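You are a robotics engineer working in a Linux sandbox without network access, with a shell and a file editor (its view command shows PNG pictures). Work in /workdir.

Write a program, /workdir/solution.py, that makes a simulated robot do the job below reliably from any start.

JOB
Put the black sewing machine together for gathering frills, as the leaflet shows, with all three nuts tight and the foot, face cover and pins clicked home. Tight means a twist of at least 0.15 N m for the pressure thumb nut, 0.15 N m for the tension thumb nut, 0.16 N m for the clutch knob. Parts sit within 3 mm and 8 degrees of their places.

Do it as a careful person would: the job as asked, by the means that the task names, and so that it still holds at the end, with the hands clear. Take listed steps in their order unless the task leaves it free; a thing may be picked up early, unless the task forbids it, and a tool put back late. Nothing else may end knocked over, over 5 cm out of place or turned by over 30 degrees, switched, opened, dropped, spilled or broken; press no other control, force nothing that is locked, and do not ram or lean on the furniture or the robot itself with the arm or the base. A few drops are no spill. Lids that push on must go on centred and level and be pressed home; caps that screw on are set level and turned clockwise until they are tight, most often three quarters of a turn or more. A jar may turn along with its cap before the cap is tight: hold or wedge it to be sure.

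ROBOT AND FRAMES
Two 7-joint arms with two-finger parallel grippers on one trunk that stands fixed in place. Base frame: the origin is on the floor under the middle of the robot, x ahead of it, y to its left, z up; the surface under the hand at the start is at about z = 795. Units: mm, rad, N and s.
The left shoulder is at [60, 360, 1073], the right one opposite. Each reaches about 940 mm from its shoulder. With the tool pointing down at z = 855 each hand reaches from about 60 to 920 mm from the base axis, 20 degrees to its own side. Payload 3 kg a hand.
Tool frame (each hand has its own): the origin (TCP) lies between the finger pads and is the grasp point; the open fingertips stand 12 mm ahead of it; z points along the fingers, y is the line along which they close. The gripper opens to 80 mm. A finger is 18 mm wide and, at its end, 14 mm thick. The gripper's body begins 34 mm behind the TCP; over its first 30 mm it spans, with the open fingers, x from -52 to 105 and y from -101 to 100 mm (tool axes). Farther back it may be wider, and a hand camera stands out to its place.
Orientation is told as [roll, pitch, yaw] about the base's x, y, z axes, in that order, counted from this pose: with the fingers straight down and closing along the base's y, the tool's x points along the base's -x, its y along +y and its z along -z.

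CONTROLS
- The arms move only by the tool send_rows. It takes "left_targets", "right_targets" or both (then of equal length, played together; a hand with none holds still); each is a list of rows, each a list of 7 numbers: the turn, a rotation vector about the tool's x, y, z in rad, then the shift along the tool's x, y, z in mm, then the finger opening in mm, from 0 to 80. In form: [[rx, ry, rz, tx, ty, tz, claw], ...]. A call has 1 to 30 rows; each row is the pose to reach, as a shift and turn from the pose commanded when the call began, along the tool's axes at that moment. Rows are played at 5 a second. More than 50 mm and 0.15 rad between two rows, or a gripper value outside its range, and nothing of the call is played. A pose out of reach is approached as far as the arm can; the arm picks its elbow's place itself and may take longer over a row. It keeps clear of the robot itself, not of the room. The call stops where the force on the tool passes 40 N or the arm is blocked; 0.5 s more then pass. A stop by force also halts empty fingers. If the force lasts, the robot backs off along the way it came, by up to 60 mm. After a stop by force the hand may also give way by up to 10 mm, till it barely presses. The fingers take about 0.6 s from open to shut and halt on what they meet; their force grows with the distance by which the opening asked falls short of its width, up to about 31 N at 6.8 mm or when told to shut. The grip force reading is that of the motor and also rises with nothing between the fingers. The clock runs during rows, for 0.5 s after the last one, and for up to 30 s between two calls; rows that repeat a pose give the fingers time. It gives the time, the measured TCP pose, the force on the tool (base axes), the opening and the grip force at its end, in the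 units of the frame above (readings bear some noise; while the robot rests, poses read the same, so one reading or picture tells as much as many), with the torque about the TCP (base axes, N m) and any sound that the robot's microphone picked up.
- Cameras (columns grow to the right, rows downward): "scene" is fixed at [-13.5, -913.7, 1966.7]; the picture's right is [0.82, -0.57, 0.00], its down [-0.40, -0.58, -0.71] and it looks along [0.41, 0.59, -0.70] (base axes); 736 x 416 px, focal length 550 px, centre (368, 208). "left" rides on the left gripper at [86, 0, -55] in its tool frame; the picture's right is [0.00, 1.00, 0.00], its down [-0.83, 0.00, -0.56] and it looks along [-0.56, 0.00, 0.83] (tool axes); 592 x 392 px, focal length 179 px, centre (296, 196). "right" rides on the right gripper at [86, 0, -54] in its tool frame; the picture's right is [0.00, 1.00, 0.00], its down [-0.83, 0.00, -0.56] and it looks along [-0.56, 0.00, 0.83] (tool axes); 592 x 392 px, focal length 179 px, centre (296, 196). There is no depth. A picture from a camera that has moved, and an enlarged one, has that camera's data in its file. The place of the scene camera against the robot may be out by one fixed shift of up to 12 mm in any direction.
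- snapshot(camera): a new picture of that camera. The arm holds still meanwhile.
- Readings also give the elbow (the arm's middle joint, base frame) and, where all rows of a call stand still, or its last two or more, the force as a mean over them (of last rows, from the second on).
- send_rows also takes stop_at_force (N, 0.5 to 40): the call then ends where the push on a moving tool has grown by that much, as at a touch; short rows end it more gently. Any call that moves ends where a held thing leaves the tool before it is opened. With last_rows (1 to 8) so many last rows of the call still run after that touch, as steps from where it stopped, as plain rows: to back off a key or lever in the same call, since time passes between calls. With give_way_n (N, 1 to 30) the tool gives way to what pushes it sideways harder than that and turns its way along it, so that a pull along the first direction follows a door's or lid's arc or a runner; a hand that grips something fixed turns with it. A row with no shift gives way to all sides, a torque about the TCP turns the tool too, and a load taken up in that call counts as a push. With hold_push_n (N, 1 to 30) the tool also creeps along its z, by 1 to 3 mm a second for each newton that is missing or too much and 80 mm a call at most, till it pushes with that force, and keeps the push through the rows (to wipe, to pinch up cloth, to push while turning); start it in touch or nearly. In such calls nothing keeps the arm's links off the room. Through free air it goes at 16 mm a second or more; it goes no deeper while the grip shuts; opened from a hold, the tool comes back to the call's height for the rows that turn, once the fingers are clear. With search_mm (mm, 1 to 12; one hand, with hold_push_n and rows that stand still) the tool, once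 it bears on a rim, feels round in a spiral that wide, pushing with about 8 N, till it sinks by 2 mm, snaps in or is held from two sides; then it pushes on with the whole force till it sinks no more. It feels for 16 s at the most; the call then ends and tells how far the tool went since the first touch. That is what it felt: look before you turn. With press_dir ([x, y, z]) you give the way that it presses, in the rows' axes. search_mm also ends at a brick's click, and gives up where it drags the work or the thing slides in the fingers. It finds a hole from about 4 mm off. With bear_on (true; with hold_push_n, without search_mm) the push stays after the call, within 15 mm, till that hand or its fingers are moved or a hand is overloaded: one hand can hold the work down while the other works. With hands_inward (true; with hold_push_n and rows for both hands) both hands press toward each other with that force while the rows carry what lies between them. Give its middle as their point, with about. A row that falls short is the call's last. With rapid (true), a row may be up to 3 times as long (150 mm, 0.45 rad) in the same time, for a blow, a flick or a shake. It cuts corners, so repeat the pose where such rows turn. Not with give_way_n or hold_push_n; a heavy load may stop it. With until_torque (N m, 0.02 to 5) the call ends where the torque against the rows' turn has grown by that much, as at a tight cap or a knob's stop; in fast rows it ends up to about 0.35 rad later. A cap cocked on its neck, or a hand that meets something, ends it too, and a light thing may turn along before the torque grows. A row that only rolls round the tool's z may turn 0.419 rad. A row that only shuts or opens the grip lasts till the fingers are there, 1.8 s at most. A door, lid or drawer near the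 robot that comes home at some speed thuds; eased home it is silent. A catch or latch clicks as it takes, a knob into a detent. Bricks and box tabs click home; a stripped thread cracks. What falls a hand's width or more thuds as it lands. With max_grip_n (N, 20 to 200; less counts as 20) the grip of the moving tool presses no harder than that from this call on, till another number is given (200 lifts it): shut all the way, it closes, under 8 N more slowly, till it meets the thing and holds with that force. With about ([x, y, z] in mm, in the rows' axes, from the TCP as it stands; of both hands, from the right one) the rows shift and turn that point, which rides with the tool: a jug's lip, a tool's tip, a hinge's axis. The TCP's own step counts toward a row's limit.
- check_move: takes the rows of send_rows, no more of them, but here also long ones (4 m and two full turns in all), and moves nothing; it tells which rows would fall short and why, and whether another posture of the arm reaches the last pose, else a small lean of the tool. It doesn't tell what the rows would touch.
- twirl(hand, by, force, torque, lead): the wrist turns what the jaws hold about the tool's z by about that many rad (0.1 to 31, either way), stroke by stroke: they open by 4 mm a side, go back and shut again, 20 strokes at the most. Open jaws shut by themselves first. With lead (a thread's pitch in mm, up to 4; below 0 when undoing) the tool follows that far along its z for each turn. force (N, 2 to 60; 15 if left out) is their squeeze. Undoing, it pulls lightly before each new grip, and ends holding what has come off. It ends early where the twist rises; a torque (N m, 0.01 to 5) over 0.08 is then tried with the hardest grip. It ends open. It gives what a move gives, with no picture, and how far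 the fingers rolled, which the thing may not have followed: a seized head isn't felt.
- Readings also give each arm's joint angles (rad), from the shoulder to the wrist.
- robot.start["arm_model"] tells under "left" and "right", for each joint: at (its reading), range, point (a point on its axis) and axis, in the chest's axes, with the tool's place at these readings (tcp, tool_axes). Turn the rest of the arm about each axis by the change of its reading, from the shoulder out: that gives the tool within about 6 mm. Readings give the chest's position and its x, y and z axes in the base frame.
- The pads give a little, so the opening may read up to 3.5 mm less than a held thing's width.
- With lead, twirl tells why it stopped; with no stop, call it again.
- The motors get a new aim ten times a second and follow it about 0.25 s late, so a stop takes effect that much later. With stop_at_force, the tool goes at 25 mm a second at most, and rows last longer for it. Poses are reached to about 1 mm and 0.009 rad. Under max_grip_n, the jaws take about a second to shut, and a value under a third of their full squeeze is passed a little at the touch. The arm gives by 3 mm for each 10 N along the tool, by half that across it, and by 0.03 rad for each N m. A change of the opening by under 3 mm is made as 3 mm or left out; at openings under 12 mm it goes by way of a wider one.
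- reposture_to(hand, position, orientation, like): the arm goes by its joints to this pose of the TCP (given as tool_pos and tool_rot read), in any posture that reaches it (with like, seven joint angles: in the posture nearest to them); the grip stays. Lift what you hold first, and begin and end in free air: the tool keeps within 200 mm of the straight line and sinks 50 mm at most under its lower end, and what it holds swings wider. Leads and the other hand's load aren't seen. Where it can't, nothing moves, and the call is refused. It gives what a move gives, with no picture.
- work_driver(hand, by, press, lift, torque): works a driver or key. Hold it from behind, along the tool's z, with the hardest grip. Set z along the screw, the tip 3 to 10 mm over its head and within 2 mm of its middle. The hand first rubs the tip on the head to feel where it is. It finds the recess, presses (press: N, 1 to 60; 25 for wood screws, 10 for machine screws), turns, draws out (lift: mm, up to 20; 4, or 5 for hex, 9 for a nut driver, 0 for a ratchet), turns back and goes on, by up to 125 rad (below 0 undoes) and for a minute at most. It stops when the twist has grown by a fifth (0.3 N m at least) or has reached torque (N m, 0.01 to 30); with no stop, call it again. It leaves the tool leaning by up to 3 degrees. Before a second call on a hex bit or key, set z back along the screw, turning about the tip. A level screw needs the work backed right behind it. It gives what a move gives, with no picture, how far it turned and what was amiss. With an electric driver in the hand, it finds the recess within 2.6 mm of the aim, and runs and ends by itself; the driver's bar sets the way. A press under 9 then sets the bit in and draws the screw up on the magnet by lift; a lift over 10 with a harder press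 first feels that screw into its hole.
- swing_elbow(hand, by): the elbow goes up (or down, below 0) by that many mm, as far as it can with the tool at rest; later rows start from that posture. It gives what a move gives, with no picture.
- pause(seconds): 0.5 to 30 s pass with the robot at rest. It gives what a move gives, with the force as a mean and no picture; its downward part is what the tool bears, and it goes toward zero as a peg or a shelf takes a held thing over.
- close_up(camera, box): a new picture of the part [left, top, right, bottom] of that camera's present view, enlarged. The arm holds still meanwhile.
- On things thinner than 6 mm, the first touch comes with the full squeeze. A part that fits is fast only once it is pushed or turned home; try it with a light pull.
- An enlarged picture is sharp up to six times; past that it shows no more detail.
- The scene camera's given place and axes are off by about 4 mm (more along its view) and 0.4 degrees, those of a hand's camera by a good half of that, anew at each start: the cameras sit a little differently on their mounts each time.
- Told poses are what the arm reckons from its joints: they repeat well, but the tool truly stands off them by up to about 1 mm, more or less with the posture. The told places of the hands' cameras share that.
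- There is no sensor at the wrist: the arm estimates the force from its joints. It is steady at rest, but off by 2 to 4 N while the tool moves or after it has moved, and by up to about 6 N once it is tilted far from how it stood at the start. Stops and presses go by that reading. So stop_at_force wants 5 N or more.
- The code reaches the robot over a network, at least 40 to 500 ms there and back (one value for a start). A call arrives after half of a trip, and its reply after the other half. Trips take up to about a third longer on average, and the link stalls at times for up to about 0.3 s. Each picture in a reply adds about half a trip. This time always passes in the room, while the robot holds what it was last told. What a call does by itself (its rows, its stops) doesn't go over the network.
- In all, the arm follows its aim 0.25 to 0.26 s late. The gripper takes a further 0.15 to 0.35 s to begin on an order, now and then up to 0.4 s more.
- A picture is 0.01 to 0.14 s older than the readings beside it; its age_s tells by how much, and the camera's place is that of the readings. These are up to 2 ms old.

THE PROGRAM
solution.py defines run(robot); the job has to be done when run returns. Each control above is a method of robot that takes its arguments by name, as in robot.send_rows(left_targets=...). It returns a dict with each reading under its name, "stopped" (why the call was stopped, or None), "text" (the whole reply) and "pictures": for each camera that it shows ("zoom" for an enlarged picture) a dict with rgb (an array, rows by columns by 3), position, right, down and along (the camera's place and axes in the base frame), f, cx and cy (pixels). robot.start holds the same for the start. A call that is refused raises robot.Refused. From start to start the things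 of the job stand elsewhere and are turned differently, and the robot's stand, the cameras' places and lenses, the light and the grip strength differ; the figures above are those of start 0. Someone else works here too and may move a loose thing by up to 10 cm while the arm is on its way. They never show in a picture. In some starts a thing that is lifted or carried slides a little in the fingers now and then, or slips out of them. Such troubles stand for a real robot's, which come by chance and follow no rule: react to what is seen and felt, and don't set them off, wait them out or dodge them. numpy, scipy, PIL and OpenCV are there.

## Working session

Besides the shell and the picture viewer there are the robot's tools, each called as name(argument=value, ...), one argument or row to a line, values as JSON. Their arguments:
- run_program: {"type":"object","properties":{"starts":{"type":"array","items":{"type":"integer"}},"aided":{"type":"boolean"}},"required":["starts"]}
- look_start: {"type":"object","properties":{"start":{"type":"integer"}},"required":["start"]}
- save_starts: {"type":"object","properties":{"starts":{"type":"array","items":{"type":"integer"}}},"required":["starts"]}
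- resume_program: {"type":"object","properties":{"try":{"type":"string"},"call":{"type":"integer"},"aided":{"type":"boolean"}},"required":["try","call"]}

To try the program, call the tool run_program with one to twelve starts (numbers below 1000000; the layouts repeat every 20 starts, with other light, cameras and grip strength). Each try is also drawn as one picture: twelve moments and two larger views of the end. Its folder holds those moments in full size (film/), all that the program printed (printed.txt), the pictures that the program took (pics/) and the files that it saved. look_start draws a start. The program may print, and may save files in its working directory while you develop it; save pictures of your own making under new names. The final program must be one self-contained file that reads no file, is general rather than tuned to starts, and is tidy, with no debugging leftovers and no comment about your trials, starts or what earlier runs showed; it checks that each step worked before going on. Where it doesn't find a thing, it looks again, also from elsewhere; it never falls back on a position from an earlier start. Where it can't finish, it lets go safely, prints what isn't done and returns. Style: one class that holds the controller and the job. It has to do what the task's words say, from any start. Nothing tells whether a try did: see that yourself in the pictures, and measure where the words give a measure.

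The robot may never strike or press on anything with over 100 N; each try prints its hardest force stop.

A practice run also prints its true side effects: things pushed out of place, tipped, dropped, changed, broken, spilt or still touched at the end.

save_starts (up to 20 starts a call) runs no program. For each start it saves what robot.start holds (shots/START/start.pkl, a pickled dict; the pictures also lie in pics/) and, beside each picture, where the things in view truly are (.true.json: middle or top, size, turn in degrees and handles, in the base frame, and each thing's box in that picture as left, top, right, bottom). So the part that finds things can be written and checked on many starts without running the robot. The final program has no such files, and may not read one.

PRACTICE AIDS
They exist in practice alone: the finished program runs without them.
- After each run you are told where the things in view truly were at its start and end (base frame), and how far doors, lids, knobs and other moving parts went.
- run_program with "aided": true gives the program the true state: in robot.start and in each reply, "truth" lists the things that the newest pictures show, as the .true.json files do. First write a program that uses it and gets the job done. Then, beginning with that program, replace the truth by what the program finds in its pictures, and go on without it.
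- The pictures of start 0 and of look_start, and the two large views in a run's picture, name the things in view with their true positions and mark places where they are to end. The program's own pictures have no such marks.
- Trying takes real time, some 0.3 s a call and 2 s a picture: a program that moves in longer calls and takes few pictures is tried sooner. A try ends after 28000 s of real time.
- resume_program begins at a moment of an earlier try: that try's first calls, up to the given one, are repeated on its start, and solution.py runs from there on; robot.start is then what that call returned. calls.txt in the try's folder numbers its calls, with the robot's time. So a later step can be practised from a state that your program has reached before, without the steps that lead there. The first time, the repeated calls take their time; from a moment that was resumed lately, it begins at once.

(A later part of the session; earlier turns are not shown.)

```bash
cd /workdir && cat src/a_head.py src/b_const.py src/b_kinds.py src/b_steps.py
```

```text
"""Sets up the black sewing machine for gathering frills, in the order of the leaflet.

Units are mm, rad and N. A pose is a 4 x 4 matrix. The machine's frame has its origin in the
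middle of the bed's top, x to the back, y toward the needle end and z up.
"""
from contextlib import contextmanager

import cv2
import numpy as np
from scipy import ndimage
from scipy.optimize import least_squares, linear_sum_assignment
from scipy.spatial.transform import Rotation

X, Y, Z = np.eye(3)
HANDS = ("left", "right")
DOWN = np.diag([-1.0, 1.0, -1.0, 1.0])


def other(hand):
    return HANDS[hand == "left"]


def cheapest(option):
    return option[0]


def ranked(options):
    """The options that are possible, the cheapest first."""
    return sorted((option for option in options if np.isfinite(option[0])), key=cheapest)


def unit(v):
    v = np.asarray(v, float)
    return v / np.linalg.norm(v, axis=-1, keepdims=True)


def shift(x=0.0, y=0.0, z=0.0):
    pose = np.eye(4)
    pose[:3, 3] = x, y, z
    return pose


def turn(axis, degrees):
    return twist([*(unit(axis) * np.radians(degrees)), 0, 0, 0])


def twist(six):
    """The pose with this rotation vector and shift."""
    pose = shift(*six[3:6])
    pose[:3, :3] = Rotation.from_rotvec(np.array(six[:3], float)).as_matrix()
    return pose


def untwist(pose):
    return np.r_[Rotation.from_matrix(pose[:3, :3]).as_rotvec(), pose[:3, 3]]


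def roll_pitch_yaw(pose):
    yaw = np.arctan2(pose[1, 0], pose[0, 0])
    rest = turn(Z, -np.degrees(yaw)) @ pose
    return [float(np.arctan2(-rest[1, 2], rest[1, 1])), float(np.arctan2(-rest[2, 0], rest[0, 0])), float(yaw)]


def inv(pose):
    return np.linalg.inv(pose)


def apply(pose, points):
    return np.asarray(points, float) @ pose[:3, :3].T + pose[:3, 3]


def spread(poses, points):
    """The points (point, 3) as each of the poses carries them (pose, point, 3)."""
    poses = np.reshape(poses, (-1, 4, 4))
    return points @ poses[:, :3, :3].mT + poses[:, None, :3, 3]


def box(x, y, z, frame=np.eye(4)):
    """An obstacle with these spans in the given frame, as its pose and half sizes."""
    spans = np.array([x, y, z], float)
    return frame @ shift(*spans.mean(1)), np.ptp(spans, axis=1) / 2


def camera_pose(picture):
    pose = shift(*picture["position"])
    pose[:3, :3] = Rotation.from_matrix(np.c_[picture["right"], picture["down"], picture["along"]]).as_matrix()
    return pose


def project(view, points):
    local = apply(inv(view["pose"]), points)
    return view["centre"] + view["f"] * local[..., :2] / np.maximum(local[..., 2:], 1)


def sample(view, points, image=None):
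    """What the view shows at these points (rows, columns, 3); not a number outside its picture."""
    pixels = project(view, points).astype(np.float32)
    return cv2.remap(view["rgb"] if image is None else image, pixels, None, cv2.INTER_LINEAR,
                     borderValue=(np.nan,) * 3)


def plane(frame, half, step):
    """A grid of points (x, y, 3) on the frame's xy plane, so far to either side of its origin."""
    x, y = np.meshgrid(*(np.arange(-round(h / step), round(h / step) + 1) * step for h in half), indexing="ij")
    return apply(frame, np.dstack([x, y, 0 * x]))


def vivid(rgb):
    """Colours on a scale that lifts the shadows and counts hue more than brightness."""
    root = np.sqrt(rgb)
    return 2 * root - root.mean(-1, keepdims=True)


def yellowness(rgb):
    return rgb[..., :2].min(-1) - rgb[..., 2]


def rim(radius, z, count=None):
    """Points on a level circle, each with the direction across it."""
    angle = np.linspace(0, 2 * np.pi, count or int(np.clip(3 * radius, 10, 40)), endpoint=False)
    across = np.c_[np.cos(angle), np.sin(angle), 0 * angle]
    return np.c_[radius * across + z * Z, across]


def outline(corners, z, spacing):
    """Points on a level chain of edges, each with the direction across it."""
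    corners, points = np.c_[corners, np.full(len(corners), z)], []
    for a, b in zip(corners, corners[1:]):
        count = max(2, round(np.linalg.norm(b - a) / spacing))
        points += [[*(a + (b - a) * (k + 0.5) / count), *np.cross(unit(b - a), Z)] for k in range(count)]
    return np.array(points)


def oblong(x, y, z, spacing):
    return outline([(-x, -y), (x, -y), (x, y), (-x, y), (-x, -y)], z, spacing)


def grasp(tip, lean=0):
    """The tool's pose in a part's frame, with the fingertips so high and the hand leaning to -x."""
    return shift(0, 0, tip) @ turn(Y, -lean) @ DOWN @ shift(0, 0, -12)


# The hand as balls (x, y, z, radius) in the tool's frame; FINGER's y counts from the pad's face.
HAND = np.array([(0, y, z, 19) for y in np.linspace(-83, 83, 9) for z in (-52, -70, -86)]
                + [(-40, y, z, 14) for y in (-7, 7) for z in (-54, -70)]
                + [(x, y, z, 15) for x, z in ((93.4, -63.9), (86.6, -68.1)) for y in (-14, 0, 14)]
                + [(55, 0, -85, 13), (0, -92, -105, 17),
                   (0, -65, -120, 13), (0, 70, -130, 25), (0, 0, -135, 46), (0, 0, -170, 46)], float)
FINGER = np.array([(x, 7.3, z, 7.3) for x in (-3, 3) for z in (4.7, -2)]
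                  + [(0, 14, -14, 9), (0, 18, -27, 10)], float)

# Obstacles in the machine's frame, as spans of x, y and z.
TABLE, TABLE_FRONT, TABLE_LEFT = -60.3, -262, 640
MACHINE = [((-102, 102), (-193, 193), (TABLE, -5)), ((-90, 90), (-181, 181), (-5, 0)),
           ((-23, 23), (50, 98), (68, 197)), ((-10, 15), (70, 84), (10, 70)),
           ((-31, -23), (58, 86), (104, 132)), ((-65, -23), (68, 77), (113, 122)),
           ((-13, 13), (61, 87), (190, 204)), ((-5, 5), (69, 79), (190, 238)),
           ((-33, 33), (-165, 60), (122, 183)), ((-16, 16), (-100, 0), (183, 196)),
           ((-40, 40), (-180, -85), (0, 130)), ((-57, -30), (-140, -115), (60, 140)),
           ((-17, 17), (-186, -160), (130, 164)), ((-8, 8), (-233, -160), (139, 155))]
ROOM = [((TABLE_FRONT, 470), (-2000, 662), (-200, TABLE)), ((462, 700), (-2000, 2000), (-800, 2000)),
        ((-2000, 700), (660, 900), (-800, 2000)), ((335, 440), (410, 585), (TABLE, 170)),
        ((180, 470), (-2000, -780), (TABLE, 130))]
# The robot's own platform, mast and head, in the base frame.
STAND = [((-210, 180), (-470, 470), (600, 740)), ((-195, -120), (-38, 38), (740, 1600)),
         ((-215, -15), (-90, 90), (1430, 1650))]

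# The gilt diamonds along the bed's front and back edges.
BED_HEIGHT = 800.0
DIAMONDS = np.array([(x, 161.0 - 16.13 * k, 0.0) for x in (-71.5, 71.5) for k in range(15)])

PARK = np.array([0, -0.9, 0, 2.2, 0, 1.8, 0])
USUAL = np.array([0, 0, 0, 2.1, 0, 1.0, -0.8])
# Where each camera stands for the survey of the table, in the machine's frame; then spare places.
SURVEY = [("right", -140, -160), ("right", -60, -450), ("right", 170, -200), ("left", -140, 90), ("left", -110, 400),
          ("left", 170, 390), ("left", 190, 90)]
SECOND_SURVEY = [("left", -210, 260), ("left", 30, 520), ("left", 290, 250), ("left", 270, -40), ("right", -210, -40),
                 ("right", -200, -340), ("right", 30, -290), ("right", -170, -560), ("right", 30, -580)]
LEAFLET_SLOPE = turn(Y, 29)

# The kinds of parts, each in a frame under its middle (the foot's is under its shank, toes to -x).
# size: half length, half width, height. edges: what shows from above, the plainest first.
# face: where its colour shows. period: the turn after which it looks the same, 0 if it is round.
KINDS = dict(
    case=dict(tip=2, size=(15.3, 15.3, 11), edges=[rim(14.9, 11), rim(11.4, 11)], face=rim(13.2, 11), colour="black"),
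    bobbin=dict(tip=2, size=(10, 10, 11.5), edges=[rim(9.9, 11.3), rim(3.2, 11.3)], face=rim(6.5, 11.3), colour="steel"),
    plate=dict(tip=5.5, size=(33.5, 31.5, 14), edges=[oblong(33, 31, 3.5, 7), oblong(15, 3.4, 14, 7)],
               face=oblong(26, 24, 3.5, 10), colour="steel", period=180),
    foot=dict(tip=16, size=(24, 9, 32), face=np.vstack([oblong(2.5, 4.5, 32, 4), oblong(0.5, 6, 3, 4) - np.r_[12 * X, 0, 0, 0]]),
              edges=[outline([(-6, 8.7), (-23.6, 8.7), (-23.6, 3.2), (-15.8, 3.2), (-15.8, -3.2), (-23.6, -3.2),
                              (-23.6, -8.7), (-6, -8.7)], 3, 2.5), oblong(5.2, 7.1, 32, 2.5)],
              colour="steel", period=360),
    cover=dict(tip=8, size=(61, 22, 23), face=oblong(53, 16, 5.5, 12), colour="steel", period=180,
               edges=[oblong(60.8, 22, 5.5, 9), *(rim(3.2, 5.5, 6) + np.r_[x * X, 0, 0, 0] for x in (-45, 45))]),
    disc=dict(tip=0.5, size=(13, 13, 4), edges=[rim(13.2, 3), rim(4, 4)], face=rim(8.5, 4), colour="steel", tray=True),
    short_spring=dict(tip=2, size=(8, 8, 12), edges=[rim(8.2, 11), rim(6.1, 11)], face=rim(7.2, 11.5), colour="brass"),
    tension_nut=dict(tip=2, size=(13, 13, 13), edges=[rim(12.7, 13), rim(4.3, 13)], face=rim(8.5, 13), colour="brass"),
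    long_spring=dict(tip=5, size=(6.7, 6.7, 19), edges=[rim(6.8, 18.3), rim(5.2, 18.3)], face=rim(6, 18.7), colour="steel"),
    pressure_nut=dict(tip=3, size=(12, 12, 16), edges=[rim(11.8, 16), rim(4.2, 16)], face=rim(8, 16), colour="steel"),
    wheel=dict(tip=18.5, size=(65, 65, 27), edges=[rim(55.6, 23.4), rim(61.6, 23.4), rim(17, 27, 14), rim(8.5, 26.3, 14)],
               face=rim(58.6, 23.4), colour="steel"),
    washer=dict(tip=0.5, size=(15.5, 15.5, 4), edges=[rim(15.3, 4), rim(4.9, 4)], face=rim(10, 4), colour="brass", tray=True),
    knob=dict(tip=2, size=(22.3, 22.3, 17), edges=[rim(20.5, 14.2)], face=np.vstack([rim(17, 14), rim(2, 17)]), colour="steel"),
    pin=dict(tip=46, size=(3, 3, 60), edges=[rim(2.6, 60)], face=rim(1, 60), colour="steel", tray=True),
    felt=dict(tip=0.5, size=(14.3, 14.3, 4), edges=[rim(14.3, 4), rim(3.8, 4)], face=rim(9, 4), colour="red", tray=True),
    reel=dict(tip=24, size=(16, 16, 42), edges=[rim(16, 42), rim(3.9, 41)], face=rim(11, 42), colour="steel"))
TRAY_HEIGHT, TRAY_FLOOR = 16.2, 10
LOOSE = [kind for kind in KINDS if kind != "pin"]
NAMES = {kind + number: kind for kind in KINDS
         for number in ((" 1", " 2") if kind in ("disc", "pin", "felt", "reel") else ("",))}


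def rolled(kind):
    """A round part on its side, with its axis along x. It is known by its patch of colour and the bare ground around."""
    r, _, height = KINDS[kind]["size"]
    x, spacing, margin = height / 2, min(3, r), 2.5 + r / 5
    face = np.vstack([oblong(x - 1, r - 1.5, r, spacing)] + [oblong(x / 2, r / 2, r, 2 * spacing)] * (r > 4))
    return dict(of=kind, tip=r - 3, size=(x, r, 2 * r), face=face, around=oblong(x + margin, r + margin, r, spacing),
                period=180, upright=shift(-x) @ turn(Y, 90 if kind == "pin" else 72) @ shift(-r))


def fallen_foot(side):
    """The foot on one of its sides, or with 0 on its back, with its shank along x."""
    half, top = (5.2, 15) if side else (7.1, 12)
    shank = outline([(-16, -half), (12, -half), (12, half), (-16, half)], top, 2.5)
    sole = outline([(-20, 7 * side), (-20, -19 * side)], 16.9, 2.5) if side else outline([(-20, -8.7), (-20, 8.7)], 26, 2.5)
    toes = outline([(-17, -7 * side), (-17, -19 * side)], 16.9, 2.5) if side else outline([(-17, -8.7), (-17, 8.7)], 12, 2.5)
    return dict(of="foot", tip=4, size=(20, 24, 17.5) if side else (20, 9, 32), edges=[shank, sole, toes], period=360,
                face=oblong(9, 2, top, 4), colour="steel",
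                upright=shift(-20) @ turn(Y, 76) @ shift(-8.5) @ turn(Z, 90 * side))


# Toppled parts. of: their kind. upright: the frame that must be set level for them to drop back on their base.
KINDS.update({"lying " + kind: rolled(kind) for kind in
              ("bobbin", "short_spring", "tension_nut", "long_spring", "pressure_nut", "pin", "reel")})
KINDS.update({f"lying foot {side}": fallen_foot(side) for side in (-1, 0, 1)})


def placed(kind, pose):
    """An entry of the map."""
    return dict(kind=kind, pose=pose, score=1)


def upright(part):
    return KINDS[part["kind"]].get("upright", np.eye(4))


def toppled(name):
    """The kinds that a part can be once it has fallen over."""
    return [kind for kind, model in KINDS.items() if model.get("of") == NAMES[name]]

# The leaflet's steps. seat: the part's pose in the machine, which it enters along its own -z.
# rolls: how it may be turned there. grasps, width: how it is held. meets: how far before its seat
# it comes to the hole or stud. ends: how far before its seat it is let go, pressed or screwed.
# play: by how much it may stop short of that. plainness: how well it shows once it is seated.
FRONT, LEFT, RIGHT = turn(Y, -90), turn(X, -90) @ turn(Z, 90), turn(X, 90) @ turn(Z, 90)
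ALL_ROUND = range(0, 360, 30)
TENSION_STUD, PRESSURE_STUD, SHAFT = shift(0, 72.3, 117.7) @ FRONT, shift(0, 74, 0), shift(0, 0, 147.2) @ RIGHT
SOCKETS = shift(0, -17, 0), shift(0, -83.5, 0)
STEPS = {
    "case": dict(seat=shift(0, 138, -19.8), rolls=(-135,), grasps=[grasp(7, 20)], width=30, meets=7, play=4.5),
    "bobbin": dict(seat=shift(0, 138, -18.3), rolls=(-100, -90), grasps=[grasp(8, 15)], width=19, meets=9.5, play=6),
    "plate": dict(seat=shift(0, 137.8, -4.3), rolls=(-90,), grasps=[grasp(7.5, 15)], width=7, meets=4.3, play=1.3,
                  plainness=0.6),
    "foot": dict(seat=shift(1.2, 78.3, 2.8), rolls=(0,), width=13.5, meets=10, ends=5, play=1.5, click=True,
                 grasps=[shift(-12, 0, 22) @ turn(Y, -lean) @ DOWN for lean in (60, 58)]),
    "cover": dict(seat=shift(0, 93, 133) @ LEFT, rolls=(0, 180), width=17.5, meets=8, play=6, click=True,
                  grasps=[turn(Z, angle) @ grasp(8) for angle in range(0, 180, 30)]),
    "disc 1": dict(seat=TENSION_STUD @ shift(z=30.5), grasps=[grasp(-0.5)], width=25.5, meets=34),
    "disc 2": dict(seat=TENSION_STUD @ shift(z=34.5), grasps=[grasp(-0.5)], width=25.5, meets=30),
    "short_spring": dict(seat=TENSION_STUD @ shift(z=38.5), grasps=[grasp(2)], width=15.5, meets=26),
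    "tension_nut": dict(seat=TENSION_STUD @ shift(z=50.5), grasps=[grasp(3)], width=25.7, meets=14, ends=6.5, screw=True),
    "long_spring": dict(seat=PRESSURE_STUD @ shift(z=203), grasps=[grasp(6)], width=13, meets=34),
    "pressure_nut": dict(seat=PRESSURE_STUD @ shift(z=222), grasps=[grasp(4)], width=23.5, meets=15, ends=7, screw=True),
    "wheel": dict(seat=SHAFT @ shift(z=185), grasps=[grasp(18.5)], width=33, meets=28),
    "washer": dict(seat=SHAFT @ shift(z=213), grasps=[grasp(0.5)], width=30.5, meets=19),
    "knob": dict(seat=SHAFT @ shift(z=217), grasps=[grasp(3)], width=41.5, meets=15, ends=8.4, screw=True),
    "pin 1": dict(seat=SOCKETS[0] @ shift(z=183), grasps=[grasp(46)], width=5.2, meets=12, play=9, click=True),
    "pin 2": dict(seat=SOCKETS[1] @ shift(z=183), grasps=[grasp(46)], width=5.2, meets=12, play=9, click=True),
    "felt 1": dict(seat=SOCKETS[0] @ shift(z=195), grasps=[grasp(-0.5)], width=28, meets=48, ends=13, drop=True),
    "felt 2": dict(seat=SOCKETS[1] @ shift(z=195), grasps=[grasp(-0.5)], width=28, meets=48, ends=13, drop=True),
    "reel 1": dict(seat=SOCKETS[0] @ shift(z=199), grasps=[grasp(24)], width=30.5, meets=44),
    "reel 2": dict(seat=SOCKETS[1] @ shift(z=199), grasps=[grasp(24)], width=30.5, meets=44)}
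HOVER = 80
# Where the foot can be stood on the bed to be taken anew from the front.
BED_SPOTS = [shift(-76, y, 0) @ turn(Z, yaw) for y, yaw in ((172, -10), (160, -25), (165, 10), (140, 0), (120, 0), (40, 0),
                                                           (20, -15), (0, 15), (-20, -15), (-35, 0))]
# Where no part is put down: before the needle and under the hand wheel.
WORKING_ROOM = [((-200, -100), (50, 105), (TABLE, 0)), ((-70, 70), (-240, -190), (TABLE, 0))]
```

```bash
cd /workdir && cat src/c_motion.py
```

```text
class SewingMachineJob:
    """The controller of both arms, their eyes, and the job."""

    def __init__(self, robot):
        self.robot = robot
        self.now = robot.start
        self.random = np.random.default_rng(0)
        self.arms = {hand: self.read_arm(hand) for hand in HANDS}
        self.claw = {hand: 80.0 for hand in HANDS}
        self.load = {hand: np.zeros((0, 4)) for hand in HANDS}
        self.mount = {hand: np.eye(4) for hand in HANDS}
        self.bias = {hand: np.zeros(7) for hand in HANDS}
        self.lens = {hand: inv(self.tool(hand)) @ camera_pose(self.now["pictures"][hand]) for hand in HANDS}
        self.doubt = {hand: 0 for hand in HANDS}
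        self.machine = None
        self.fixed = dict(stand=[box(*spans) for spans in STAND])
        self.parts = {}
        self.tray = None
        self.last_seen = {}
        self.held = {}
        self.done = []
        self.heard = ""
        self.aim = {}
        self.trail = {hand: [] for hand in HANDS}
        self.found = {hand: [PARK] for hand in HANDS}
        self.barred = {hand: np.zeros((0, 7)) for hand in HANDS}
        self.mishaps = {hand: [] for hand in HANDS}
        self.exits = {hand: [] for hand in HANDS}
        self.pinch = {}
        self.shunned = []
        self.refuted = []
        self.doubted = []
        self.taken = set()

    # ---------------------------------------------------------------- kinematics

    def read_arm(self, hand):
        """The arm's joints, and balls that cover its links, in the posture of the start."""
        model, chest = self.now["arm_model"][hand], np.array(self.now["chest position"])
        point, axis = model["point"] + chest, unit(model["axis"])
        tool = shift(*(model["tcp"] + chest))
        tool[:3, :3] = Rotation.from_matrix(np.array(model["tool_axes"]).T).as_matrix()
        shoulder, upper, elbow, wrist = point[0], point[2], point[3], point[4]
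        forearm = axis[4] * np.sign(axis[4] @ (wrist - elbow))
        inner = axis[5] * (1 if hand == "right" else -1)
        balls = [(0, shoulder - Z * d, 70) for d in (90, 170, 250)]
        balls += [(2, shoulder + axis[1] * d, 62) for d in (-60, 60)]
        balls += [(2, shoulder + (upper - shoulder) * k, 60) for k in (0.3, 0.55, 0.8)]
        balls += [(3, elbow + axis[3] * d, 60) for d in (-55, 0, 55)]
        balls += [(4, wrist - forearm * d, 58) for d in (350, 280, 215)]
        balls += [(5, wrist - forearm * d + inner * 70, 36) for d in (160, 110, 60)]
        balls += [(5, wrist + inner * d, 50) for d in (0, 40, 75)]
        balls += [(6, apply(tool, (0, 0, z)), 47) for z in (-205, -240)]
        cross = np.array([np.cross(np.eye(3), a) for a in axis])
        link, middle, radius = map(np.array, zip(*balls))
        return dict(at=np.array(model["at"]), limits=np.array(model["range"]).T, point=point, axis=axis,
                    cross=cross, tool=tool, link=link, middle=middle, radius=radius)

    def links(self, hand, q):
        """For each of the postures q, how its eight links stand against the start."""
        arm = self.arms[hand]
        angle = (np.atleast_2d(q) - arm["at"])[..., None, None]
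        rot = np.eye(3) + np.sin(angle) * arm["cross"] + (1 - np.cos(angle)) * (arm["cross"] @ arm["cross"])
        links = np.tile(np.eye(4), (len(rot), 8, 1, 1))
        links[:, 1:, :3, :3] = rot
        links[:, 1:, :3, 3] = arm["point"] - (rot @ arm["point"][..., None])[..., 0]
        for i in range(2, 8):
            links[:, i] = links[:, i - 1] @ links[:, i]
        return links

    def solve(self, hand, pose, seeds, rounds=40):
        """Postures near the seeds that put the tool at the pose, and which of them truly do."""
        arm, q = self.arms[hand], np.array(seeds, float, ndmin=2)
        low, high = arm["limits"]
        for k in range(rounds):
            links = self.links(hand, q)
            tool = links[:, 7] @ arm["tool"]
            axis = (links[:, :7, :3, :3] @ arm["axis"][..., None])[..., 0]
            point = (links[:, :7, :3, :3] @ arm["point"][..., None])[..., 0] + links[:, :7, :3, 3]
            miss = np.c_[(pose[..., :3, 3] - tool[:, :3, 3]) / 300,
                         Rotation.from_matrix(pose[..., :3, :3] @ tool[:, :3, :3].mT).as_rotvec()]
            jacobian = np.concatenate([np.cross(axis, tool[:, None, :3, 3] - point) / 300, axis], 2).mT
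            inverse = jacobian.mT @ np.linalg.inv(jacobian @ jacobian.mT + 1e-3 * np.eye(6))
            step = (inverse @ miss[..., None])[..., 0]
            if k < rounds - 4:
                inward = 0.5 * (np.maximum(0, low + 0.45 - q) - np.maximum(0, q - high + 0.45))
                step += inward - (inverse @ jacobian @ inward[..., None])[..., 0]
            q = np.clip(q + step / np.maximum(1, np.abs(step).max(1, keepdims=True) / 0.5), low, high)
        return q, np.abs(miss).max(1) < 0.004

    def joints(self, hand):
        return np.array(self.now[hand + "_joint angles"])

    def screws(self, hand):
        """For each joint, the twist that the hand gets from a turn of it in the present posture."""
        arm, links = self.arms[hand], self.links(hand, self.joints(hand))[0, :7]
        axis = (links[:, :3, :3] @ arm["axis"][..., None])[..., 0]
        point = (links[:, :3, :3] @ arm["point"][..., None])[..., 0] + links[:, :3, 3]
        return np.c_[axis, np.cross(point, axis)]

    def slant(self, hand):
        """What turns a pose that the arm tells into the true one."""
        return twist(self.bias[hand] @ self.screws(hand))

    def told(self, hand):
        pose = shift(*self.now[hand + "_tool_pos"])
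        pose[:3, :3] = Rotation.from_euler("xyz", self.now[hand + "_tool_rot"]).as_matrix()
        return pose @ DOWN

    def tool(self, hand):
        return self.slant(hand) @ self.told(hand)

    # ---------------------------------------------------------------- keeping clear

    def obstacles(self, skip=()):
        boxes = [b for name, boxes in self.fixed.items() if name not in skip for b in boxes]
        return boxes + [self.part_box(part) for name, part in self.parts.items() if name not in skip]

    @contextmanager
    def supposing(self, **changes):
        """For a while, parts stand elsewhere in the map, or with None are gone from it."""
        parts = self.parts
        self.parts = {name: part for name, part in {**parts, **changes}.items() if part}
        try:
            yield
        finally:
            self.parts = parts

    @staticmethod
    def part_box(part):
        x, y, z = KINDS[part["kind"]]["size"]
        return box((-x, 8 if part["kind"] == "foot" else x), (-y, y), (0, z), part["pose"])

    @staticmethod
    def box_gap(middles, radii, boxes):
        """The least gap between balls (posture, ball, 3) and boxes, for each posture."""
        gap = np.full(len(middles), np.inf)
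        for pose, half in boxes:
            out = np.abs((middles - pose[:3, 3]) @ pose[:3, :3]) - half
            apart = np.sqrt((np.maximum(out, 0) ** 2).sum(2)) + np.minimum(out.max(2), 0)
            gap = np.minimum(gap, (apart - radii).min(1))
        return gap

    @staticmethod
    def ball_gap(middles, radii, others, other_radii):
        apart = np.linalg.norm(middles[:, :, None] - others[:, None], axis=3)
        return (apart - radii[:, None] - other_radii).min((1, 2))

    def hand_balls(self, hand, tools, claw=None, fingers=True, load=True):
        """Middles (pose, ball, 3) and radii of the hand and its load at these tool poses."""
        finger = FINGER + (0, (self.claw[hand] if claw is None else claw) / 2, 0, 0)
        balls = np.vstack([HAND] + [finger, finger * (1, -1, 1, 1)] * fingers + [self.load[hand]] * (fingers and load))
        return spread(tools, balls[:, :3]), balls[:, 3]

    def arm_balls(self, hand, q):
        arm, links = self.arms[hand], self.links(hand, q)
        moved = links[:, arm["link"]]
        middles = (moved[..., :3, :3] @ arm["middle"][..., None])[..., 0] + moved[..., :3, 3]
        return middles, arm["radius"], links[:, 7] @ arm["tool"]

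    def gap(self, hand, q, with_hand=True):
        """How far the arm is from the room, the other arm and itself, for each posture."""
        link = self.arms[hand]["link"]
        arm, radii, tools = self.arm_balls(hand, q)
        body, body_radii = self.hand_balls(hand, tools, fingers=with_hand)
        far, far_radii, far_tool = self.arm_balls(other(hand), self.joints(other(hand)) if with_hand else PARK)
        far_body, far_body_radii = self.hand_balls(other(hand), far_tool)
        far = np.hstack([far, far_body[:, ::3]])
        far_radii = np.r_[far_radii + 25 * (link > 0), far_body_radii[::3] + 40]
        outer = np.hstack([arm[:, link >= 5], body]), np.r_[radii[link >= 5], body_radii]
        fore = (link == 4) | (link == 5) & (radii < 40)
        gaps = [self.box_gap(arm[:, link > 2], radii[link > 2], self.obstacles()),
                self.ball_gap(*outer, arm[:, link <= 2], radii[link <= 2] + 30),
                self.ball_gap(body[:, :len(HAND) - 2], body_radii[:len(HAND) - 2], arm[:, fore], radii[fore]),
                self.ball_gap(np.hstack([arm, body[:, ::3]]), np.r_[radii, body_radii[::3]], far, far_radii),
                self.box_gap(body, body_radii, self.obstacles() if with_hand else self.fixed["stand"])]
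        barred = (np.abs(np.atleast_2d(q)[:, None] - self.barred[hand]).max(2) < 0.2).any(1)
        return np.where(barred, -1, np.min(gaps, axis=0))

    def inland(self, hand, q):
        """How far the tool is inside the table's front and left edges, for each posture."""
        x, y, _ = (inv(self.machine) @ self.links(hand, q)[:, 7] @ self.arms[hand]["tool"])[:, :3, 3].T
        return np.minimum(x - TABLE_FRONT, TABLE_LEFT - y)

    def hand_gap(self, hand, way, claw=None, skip=()):
        """How close the hand comes to anything on its way; its fingers may touch the things to skip."""
        poses = way[:1] + [p for a, b in zip(way, way[1:]) for p in self.between(a, b, 15, 0.3)]
        fingers = self.box_gap(*self.hand_balls(hand, poses, claw, load=False), self.obstacles(skip))
        return min(fingers.min(), self.box_gap(*self.hand_balls(hand, poses, fingers=False), self.obstacles()).min())

    # ---------------------------------------------------------------- planning

    def seeds(self, count):
        return USUAL + self.random.uniform(-1, 1, (count, 7)) * (1.8, 1.2, 1.8, 0.7, 2.4, 1.2, 2.6)

    def posture(self, hand, poses, wide=False):
        """The best posture at the first pose from which the arm can run through the others, and its cost."""
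        low, high = self.arms[hand]["limits"]
        start, found = self.joints(hand), np.array(self.found[hand])
        tools = self.links(hand, found)[:, 7] @ self.arms[hand]["tool"]
        alike = np.linalg.norm((tools - poses[0]) * (100, 100, 100, 1), axis=(1, 2)).argsort()[:4]
        seeds = [start, found[alike], self.seeds(32)] + [self.random.uniform(low, high, (300, 7))] * wide
        first, good = self.solve(hand, poses[0], np.vstack(seeds))
        first = q = first[good]
        gap, room = np.full(len(q), np.inf), np.full(len(q), np.inf)
        for pose in [poses[0]] + [p for a, b in zip(poses, poses[1:]) for p in self.between(a, b, 60, 0.5)]:
            if len(q):
                q, good = self.solve(hand, pose, q, 7)
                gap = np.minimum(gap, np.where(good, self.gap(hand, q, with_hand=False), -np.inf))
                room = np.minimum(room, np.minimum(q - low, high - q).min(1))
        cost = (0.25 * np.linalg.norm((first - start) * (1, 1, 1, 1, 0.7, 0.7, 0.4), axis=1)
                + 0.3 * np.linalg.norm((first - USUAL) * (0.8, 1, 0.8, 0, 0.8, 0, 0.2), axis=1)
                + np.maximum(0, 60 - gap) / 15 + np.maximum(0, 14 - gap) + 8 * np.maximum(0, 0.3 - room)
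                + 3 * (first[:, 5] < 0.15))
        cost[(gap < 0) | (room < 0.05)] = np.inf
        if not np.isfinite(cost).any():
            return None, np.inf
        self.found[hand] = self.found[hand][-600:] + [first[cost.argmin()]]
        return first[cost.argmin()], cost.min()

    def slack(self, hand, poses):
        """By how much the stretched arm is longer than it needs to be, for each pose of the tool."""
        x, y, z, _ = (inv(poses) @ np.r_[self.arms[hand]["point"][0], 1]).T
        return 716 - np.hypot(np.hypot(x, y) - 88, z + 210)

    def choose(self, hand, ways, claw=None, skip=(), need=1.2):
        """Of several ways (lists of tool poses) the best one that is clear, as cost, way and first posture."""
        gaps = np.array([self.hand_gap(hand, way, claw, skip) if self.slack(hand, way).min() > 0 else -np.inf for way in ways])
        best = np.inf, None, None
        for wide in (False, True):
            for k in np.argsort(-gaps)[:40]:
                misses = [untwist(inv(pose) @ ways[k][1 % len(ways[k])]) for pose in self.mishaps[hand]]
                tight = max(0, 20 - gaps[k]) / 6 + 4 * sum(np.abs(miss / (0.4, 0.4, 0.4, 60, 60, 110)).max() < 1 for miss in misses)
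                if gaps[k] >= need and tight + 1.2 < best[0]:
                    q, cost = self.posture(hand, ways[k], wide)
                    if cost + tight < best[0]:
                        best = cost + tight, ways[k], q
            if best[0] < 6:
                break
        return best

    @staticmethod
    def between(a, b, step, angle):
        """Poses on the straight way from a to b, b included."""
        way = untwist(inv(a) @ b)
        count = int(max(1, np.ceil(np.linalg.norm(way[3:]) / step), np.ceil(np.linalg.norm(way[:3]) / angle)))
        return [a @ twist(way * k / count) for k in range(1, count + 1)]

    def route(self, hand, goal, over_table):
        """Postures that lead to the goal with straight runs of the joints clear of everything."""
        def gap(q):
            return np.minimum(self.gap(hand, q), self.inland(hand, q) - 10) if over_table else self.gap(hand, q)

        start = self.joints(hand)
        ends = gap([start, goal])

        def free(a, b):
            q = np.linspace(a, b, int(np.abs(b - a).max() / 0.04) + 2)
            need = [end - 3 + 50 * np.maximum(0, np.abs(q - at).max(1) - 0.1) for end, at in zip(ends, (start, goal))]
            need = np.minimum(20, np.min(need, axis=0))
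            return all((gap(q[k::4]) >= need[k::4]).all() for k in (2, 0, 1, 3) if len(q) > k)

        def drawn(q, back, height):
            tool = self.links(hand, q)[0, 7] @ self.arms[hand]["tool"] @ shift(z=-back)
            moved, good = self.solve(hand, shift(z=max(0, height - tool[2, 3])) @ tool, q, 15)
            return moved[0] if good[0] else q

        def shortest(path):
            if len(path) < 3:
                return path
            far = next(k for k in range(len(path) - 1, 0, -1) if k == 1 or free(path[0], path[k]))
            return path[:1] + shortest(path[far:])

        def tightened(path):
            for k in [*range(1, len(path) - 1)] * 3:
                a, b, c = path[k - 1:k + 2]
                pulled = (b + share * (toward - b) for share in (0.6, 0.3) for toward in ((a + c) / 2, a, c))
                path[k] = next((q for q in pulled if free(a, q) and free(q, c)), b)
            return shortest(path)

        if free(start, goal):
            return [start, goal]
        trees = [[[start]], [[goal]]]
        low, high = self.arms[hand]["limits"] + np.array([[0.1], [-0.1]])
        aims = [drawn(q, 0, 1130) for q in (start, goal, (start + goal) / 2)] + [PARK]
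        near = [drawn(q, back, 0) for back in (50, 120) for q in (goal, start, (start + goal) / 2)] * (hand in self.held)
        first = near + aims + self.trail[hand][::-1] + aims
        for k in range(300 if over_table else 900):
            scatter = min(1.2, 0.15 + k / 200)
            aim = first[k] if k < len(first) else np.clip(aims[k % 4] + self.random.normal(0, scatter, 7), low, high)
            if gap(aim)[0] < 20:
                continue
            joined = []
            for tree in trees:
                closest = sorted(tree, key=lambda path: np.linalg.norm(path[-1] - aim))[:2]
                path = next((path for path in closest if free(path[-1], aim)), None)
                if path:
                    tree.append(path + [aim])
                    joined.append(tree[-1])
            if len(joined) == 2:
                path = shortest(joined[0] + joined[1][-2::-1])
                return tightened(path) if hand in self.held else path
        return None

    # ---------------------------------------------------------------- moving

    def call(self, control, hand, **arguments):
        self.aim.pop(hand, None)
        if control != "send_rows":
            arguments["hand"] = hand
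        self.now = getattr(self.robot, control)(**arguments)
        self.heard += str(self.now.get("heard", ""))
        if hand in self.held and self.now[hand + "_opening"] < self.pinch[hand] - 3.5:
            self.let_go(hand, None)
            self.grip(hand, self.pinch[hand] + 5)
            raise RuntimeError("it slipped out of the fingers")
        return self.now

    def plain(self, hand, a, b):
        """Whether reposture_to will run the joints straight from a to b."""
        tools = self.links(hand, np.linspace(a, b, 9))[:, 7] @ self.arms[hand]["tool"]
        places = tools[:, :3, 3]
        upright = (tools[:, :3, :3] @ tools[0, 2, :3])[:, 2].min() > np.cos(np.radians(16))
        return (np.linalg.norm(places - np.linspace(places[0], places[-1], 9), axis=1).max() < 120
                and places[:, 2].min() > places[[0, -1], 2].min() - 30 and np.abs(b - a)[:6].max() < 1.6
                and (upright or not len(self.load[hand])))

    def travel(self, hand, goal):
        """Takes the arm to the posture through free air, with the other arm out of the way."""
        self.withdraw(hand)
        if goal is not PARK:
            self.park(other(hand))
        for _ in range(4):
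            path = hand in self.held and self.route(hand, goal, True) or self.route(hand, goal, False)
            if path is None:
                return False
            self.trail[hand] = [] if goal is PARK else (self.trail[hand] + path)[-12:]
            if all(self.run_joints(hand, a, b, b is goal) for a, b in zip(path, path[1:])):
                return True
        return False

    def run_joints(self, hand, a, b, last):
        """Runs the joints straight from a to b, piece by piece; tells whether the arm followed."""
        longest = np.inf
        while (rest := np.abs(b - a).max()) > 1e-6:
            share = next(k for k in min(1, longest / rest) * 0.85 ** np.arange(40) if self.plain(hand, a, a + (b - a) * k))
            q = a + (b - a) * share
            pose = self.links(hand, q)[0, 7] @ self.arms[hand]["tool"]
            try:
                self.call("reposture_to", hand, position=pose[:3, 3].tolist(),
                          orientation=roll_pitch_yaw(pose @ DOWN), like=q.tolist())
            except self.robot.Refused:
                if share * rest > 0.4:
                    longest = 0.7 * share * rest
                    continue
                if not self.may_go(hand, pose, min(10, self.gap(hand, [a, q]).min() - 5)):
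                    self.bar(hand, q)
                    return False
                self.move(hand, self.slant(hand) @ pose, 15)
            a = q
            if self.now["stopped"]:
                self.bar(hand, a)
                raise RuntimeError(f"the {hand} arm was stopped on its way")
            self.aim[hand] = pose
            if np.abs(self.joints(hand) - a).max() > 0.5 and not (last and np.abs(b - a).max() <= 1e-6):
                self.bar(hand, a)
                return False
        return True

    def bar(self, hand, q):
        """Keeps later plans away from a posture that the arm did not take as asked."""
        if np.abs(q - PARK).max() > 0.25:
            self.barred[hand] = np.vstack([self.barred[hand][-7:], q])

    def mishap(self, hand, what):
        """Ends the present attempt, and lets later plans prefer other poses of this hand."""
        self.mishaps[hand] = self.mishaps[hand][-5:] + [self.tool(hand)]
        self.bar(hand, (self.trail[hand] or [PARK])[-1])
        raise RuntimeError(f"the {hand} hand {what}")

    def withdraw(self, hand):
        """Backs the hand out of a tight place by the way that it came in, without turning it."""
        while self.exits[hand]:
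            place = self.exits[hand].pop()[:3, 3]
            if not any(self.slide(hand, place - self.tool(hand)[:3, 3], step, stop_at_force=25) for step in (8, 3)):
                raise RuntimeError(f"the {hand} hand is caught")

    def may_go(self, hand, pose, need=10):
        """Whether the tool can go straight to the pose and keep so far from everything."""
        q = self.joints(hand)
        for between in self.between(self.tool(hand), pose, 25, 0.3):
            q, good = self.solve(hand, between, q, 8)
            if not good[0] or self.gap(hand, q)[0] < need or self.slack(hand, between) < 0:
                return False
        return True

    def park(self, hand):
        if np.abs(self.joints(hand) - PARK).max() > 0.3 and not self.travel(hand, PARK):
            raise RuntimeError(f"the {hand} arm has no free way back")

    def play(self, hand, rows, **options):
        """Sends rows (turn and shift) and keeps track of the pose that the arm is told to hold."""
        here = self.aim.get(hand, self.told(hand))
        targets = [[*map(float, row), self.claw[hand]] for row in rows]
        stopped = self.call("send_rows", hand, **{hand + "_targets": targets}, **options)["stopped"]
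        way = np.array(rows[-1], float)
        if "out of reach" in self.now["text"] and np.linalg.norm((here @ twist(way) - self.told(hand))[:3, 3]) > 4:
            self.mishap(hand, "fell short")
        if stopped and "row's line" in stopped and way[3:].any():
            way *= (inv(here) @ self.told(hand))[:3, 3] @ way[3:] / (way[3:] @ way[3:])
        elif stopped or "hold_push_n" in options:
            return not stopped
        self.aim[hand] = here @ twist(way)
        return not stopped

    def move(self, hand, pose, step=30, **options):
        """Moves the tool straight to the pose; tells whether it got there without a stop."""
        here = self.aim.get(hand, self.told(hand))
        rows = [untwist(inv(here) @ p) for p in self.between(here, inv(self.slant(hand)) @ pose, step, 0.12)]
        return self.play(hand, rows[:30], **options) and (len(rows) <= 30 or self.move(hand, pose, step, **options))

    def slide(self, hand, vector, step=30, **options):
        """Shifts the tool by the vector, in rows of so many mm; tells whether it got there without a stop."""
        return self.move(hand, shift(*vector) @ self.slant(hand) @ self.aim.get(hand, self.told(hand)), step, **options)

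    def reach(self, hand, pose, step=30, **options):
        """Moves the tool to the pose and takes out what it then misses by."""
        if not self.move(hand, pose, step, **options):
            self.mishap(hand, "met something")
        miss = untwist(inv(self.tool(hand)) @ pose)
        size = np.linalg.norm(miss * (50, 50, 50, 1, 1, 1))
        if size > 5:
            self.mishap(hand, "fell short")
        if size > 0.25:
            self.play(hand, [miss])

    def press(self, hand, way, force, rows=10, **options):
        """Presses along the way with this force for so many rows."""
        way = self.tool(hand)[:3, :3].T @ way
        self.play(hand, np.zeros((rows, 6)), hold_push_n=force, press_dir=way.tolist(), **options)

    def grip(self, hand, claw):
        """Sets the opening of the fingers, which may first have to come off the table; gives what it then is."""
        self.claw[hand] = float(claw)
        if not self.play(hand, np.zeros((2, 6))):
            self.slide(hand, -self.tool(hand)[:3, 2])
            self.play(hand, np.zeros((2, 6)))
        return self.now[hand + "_opening"]
```

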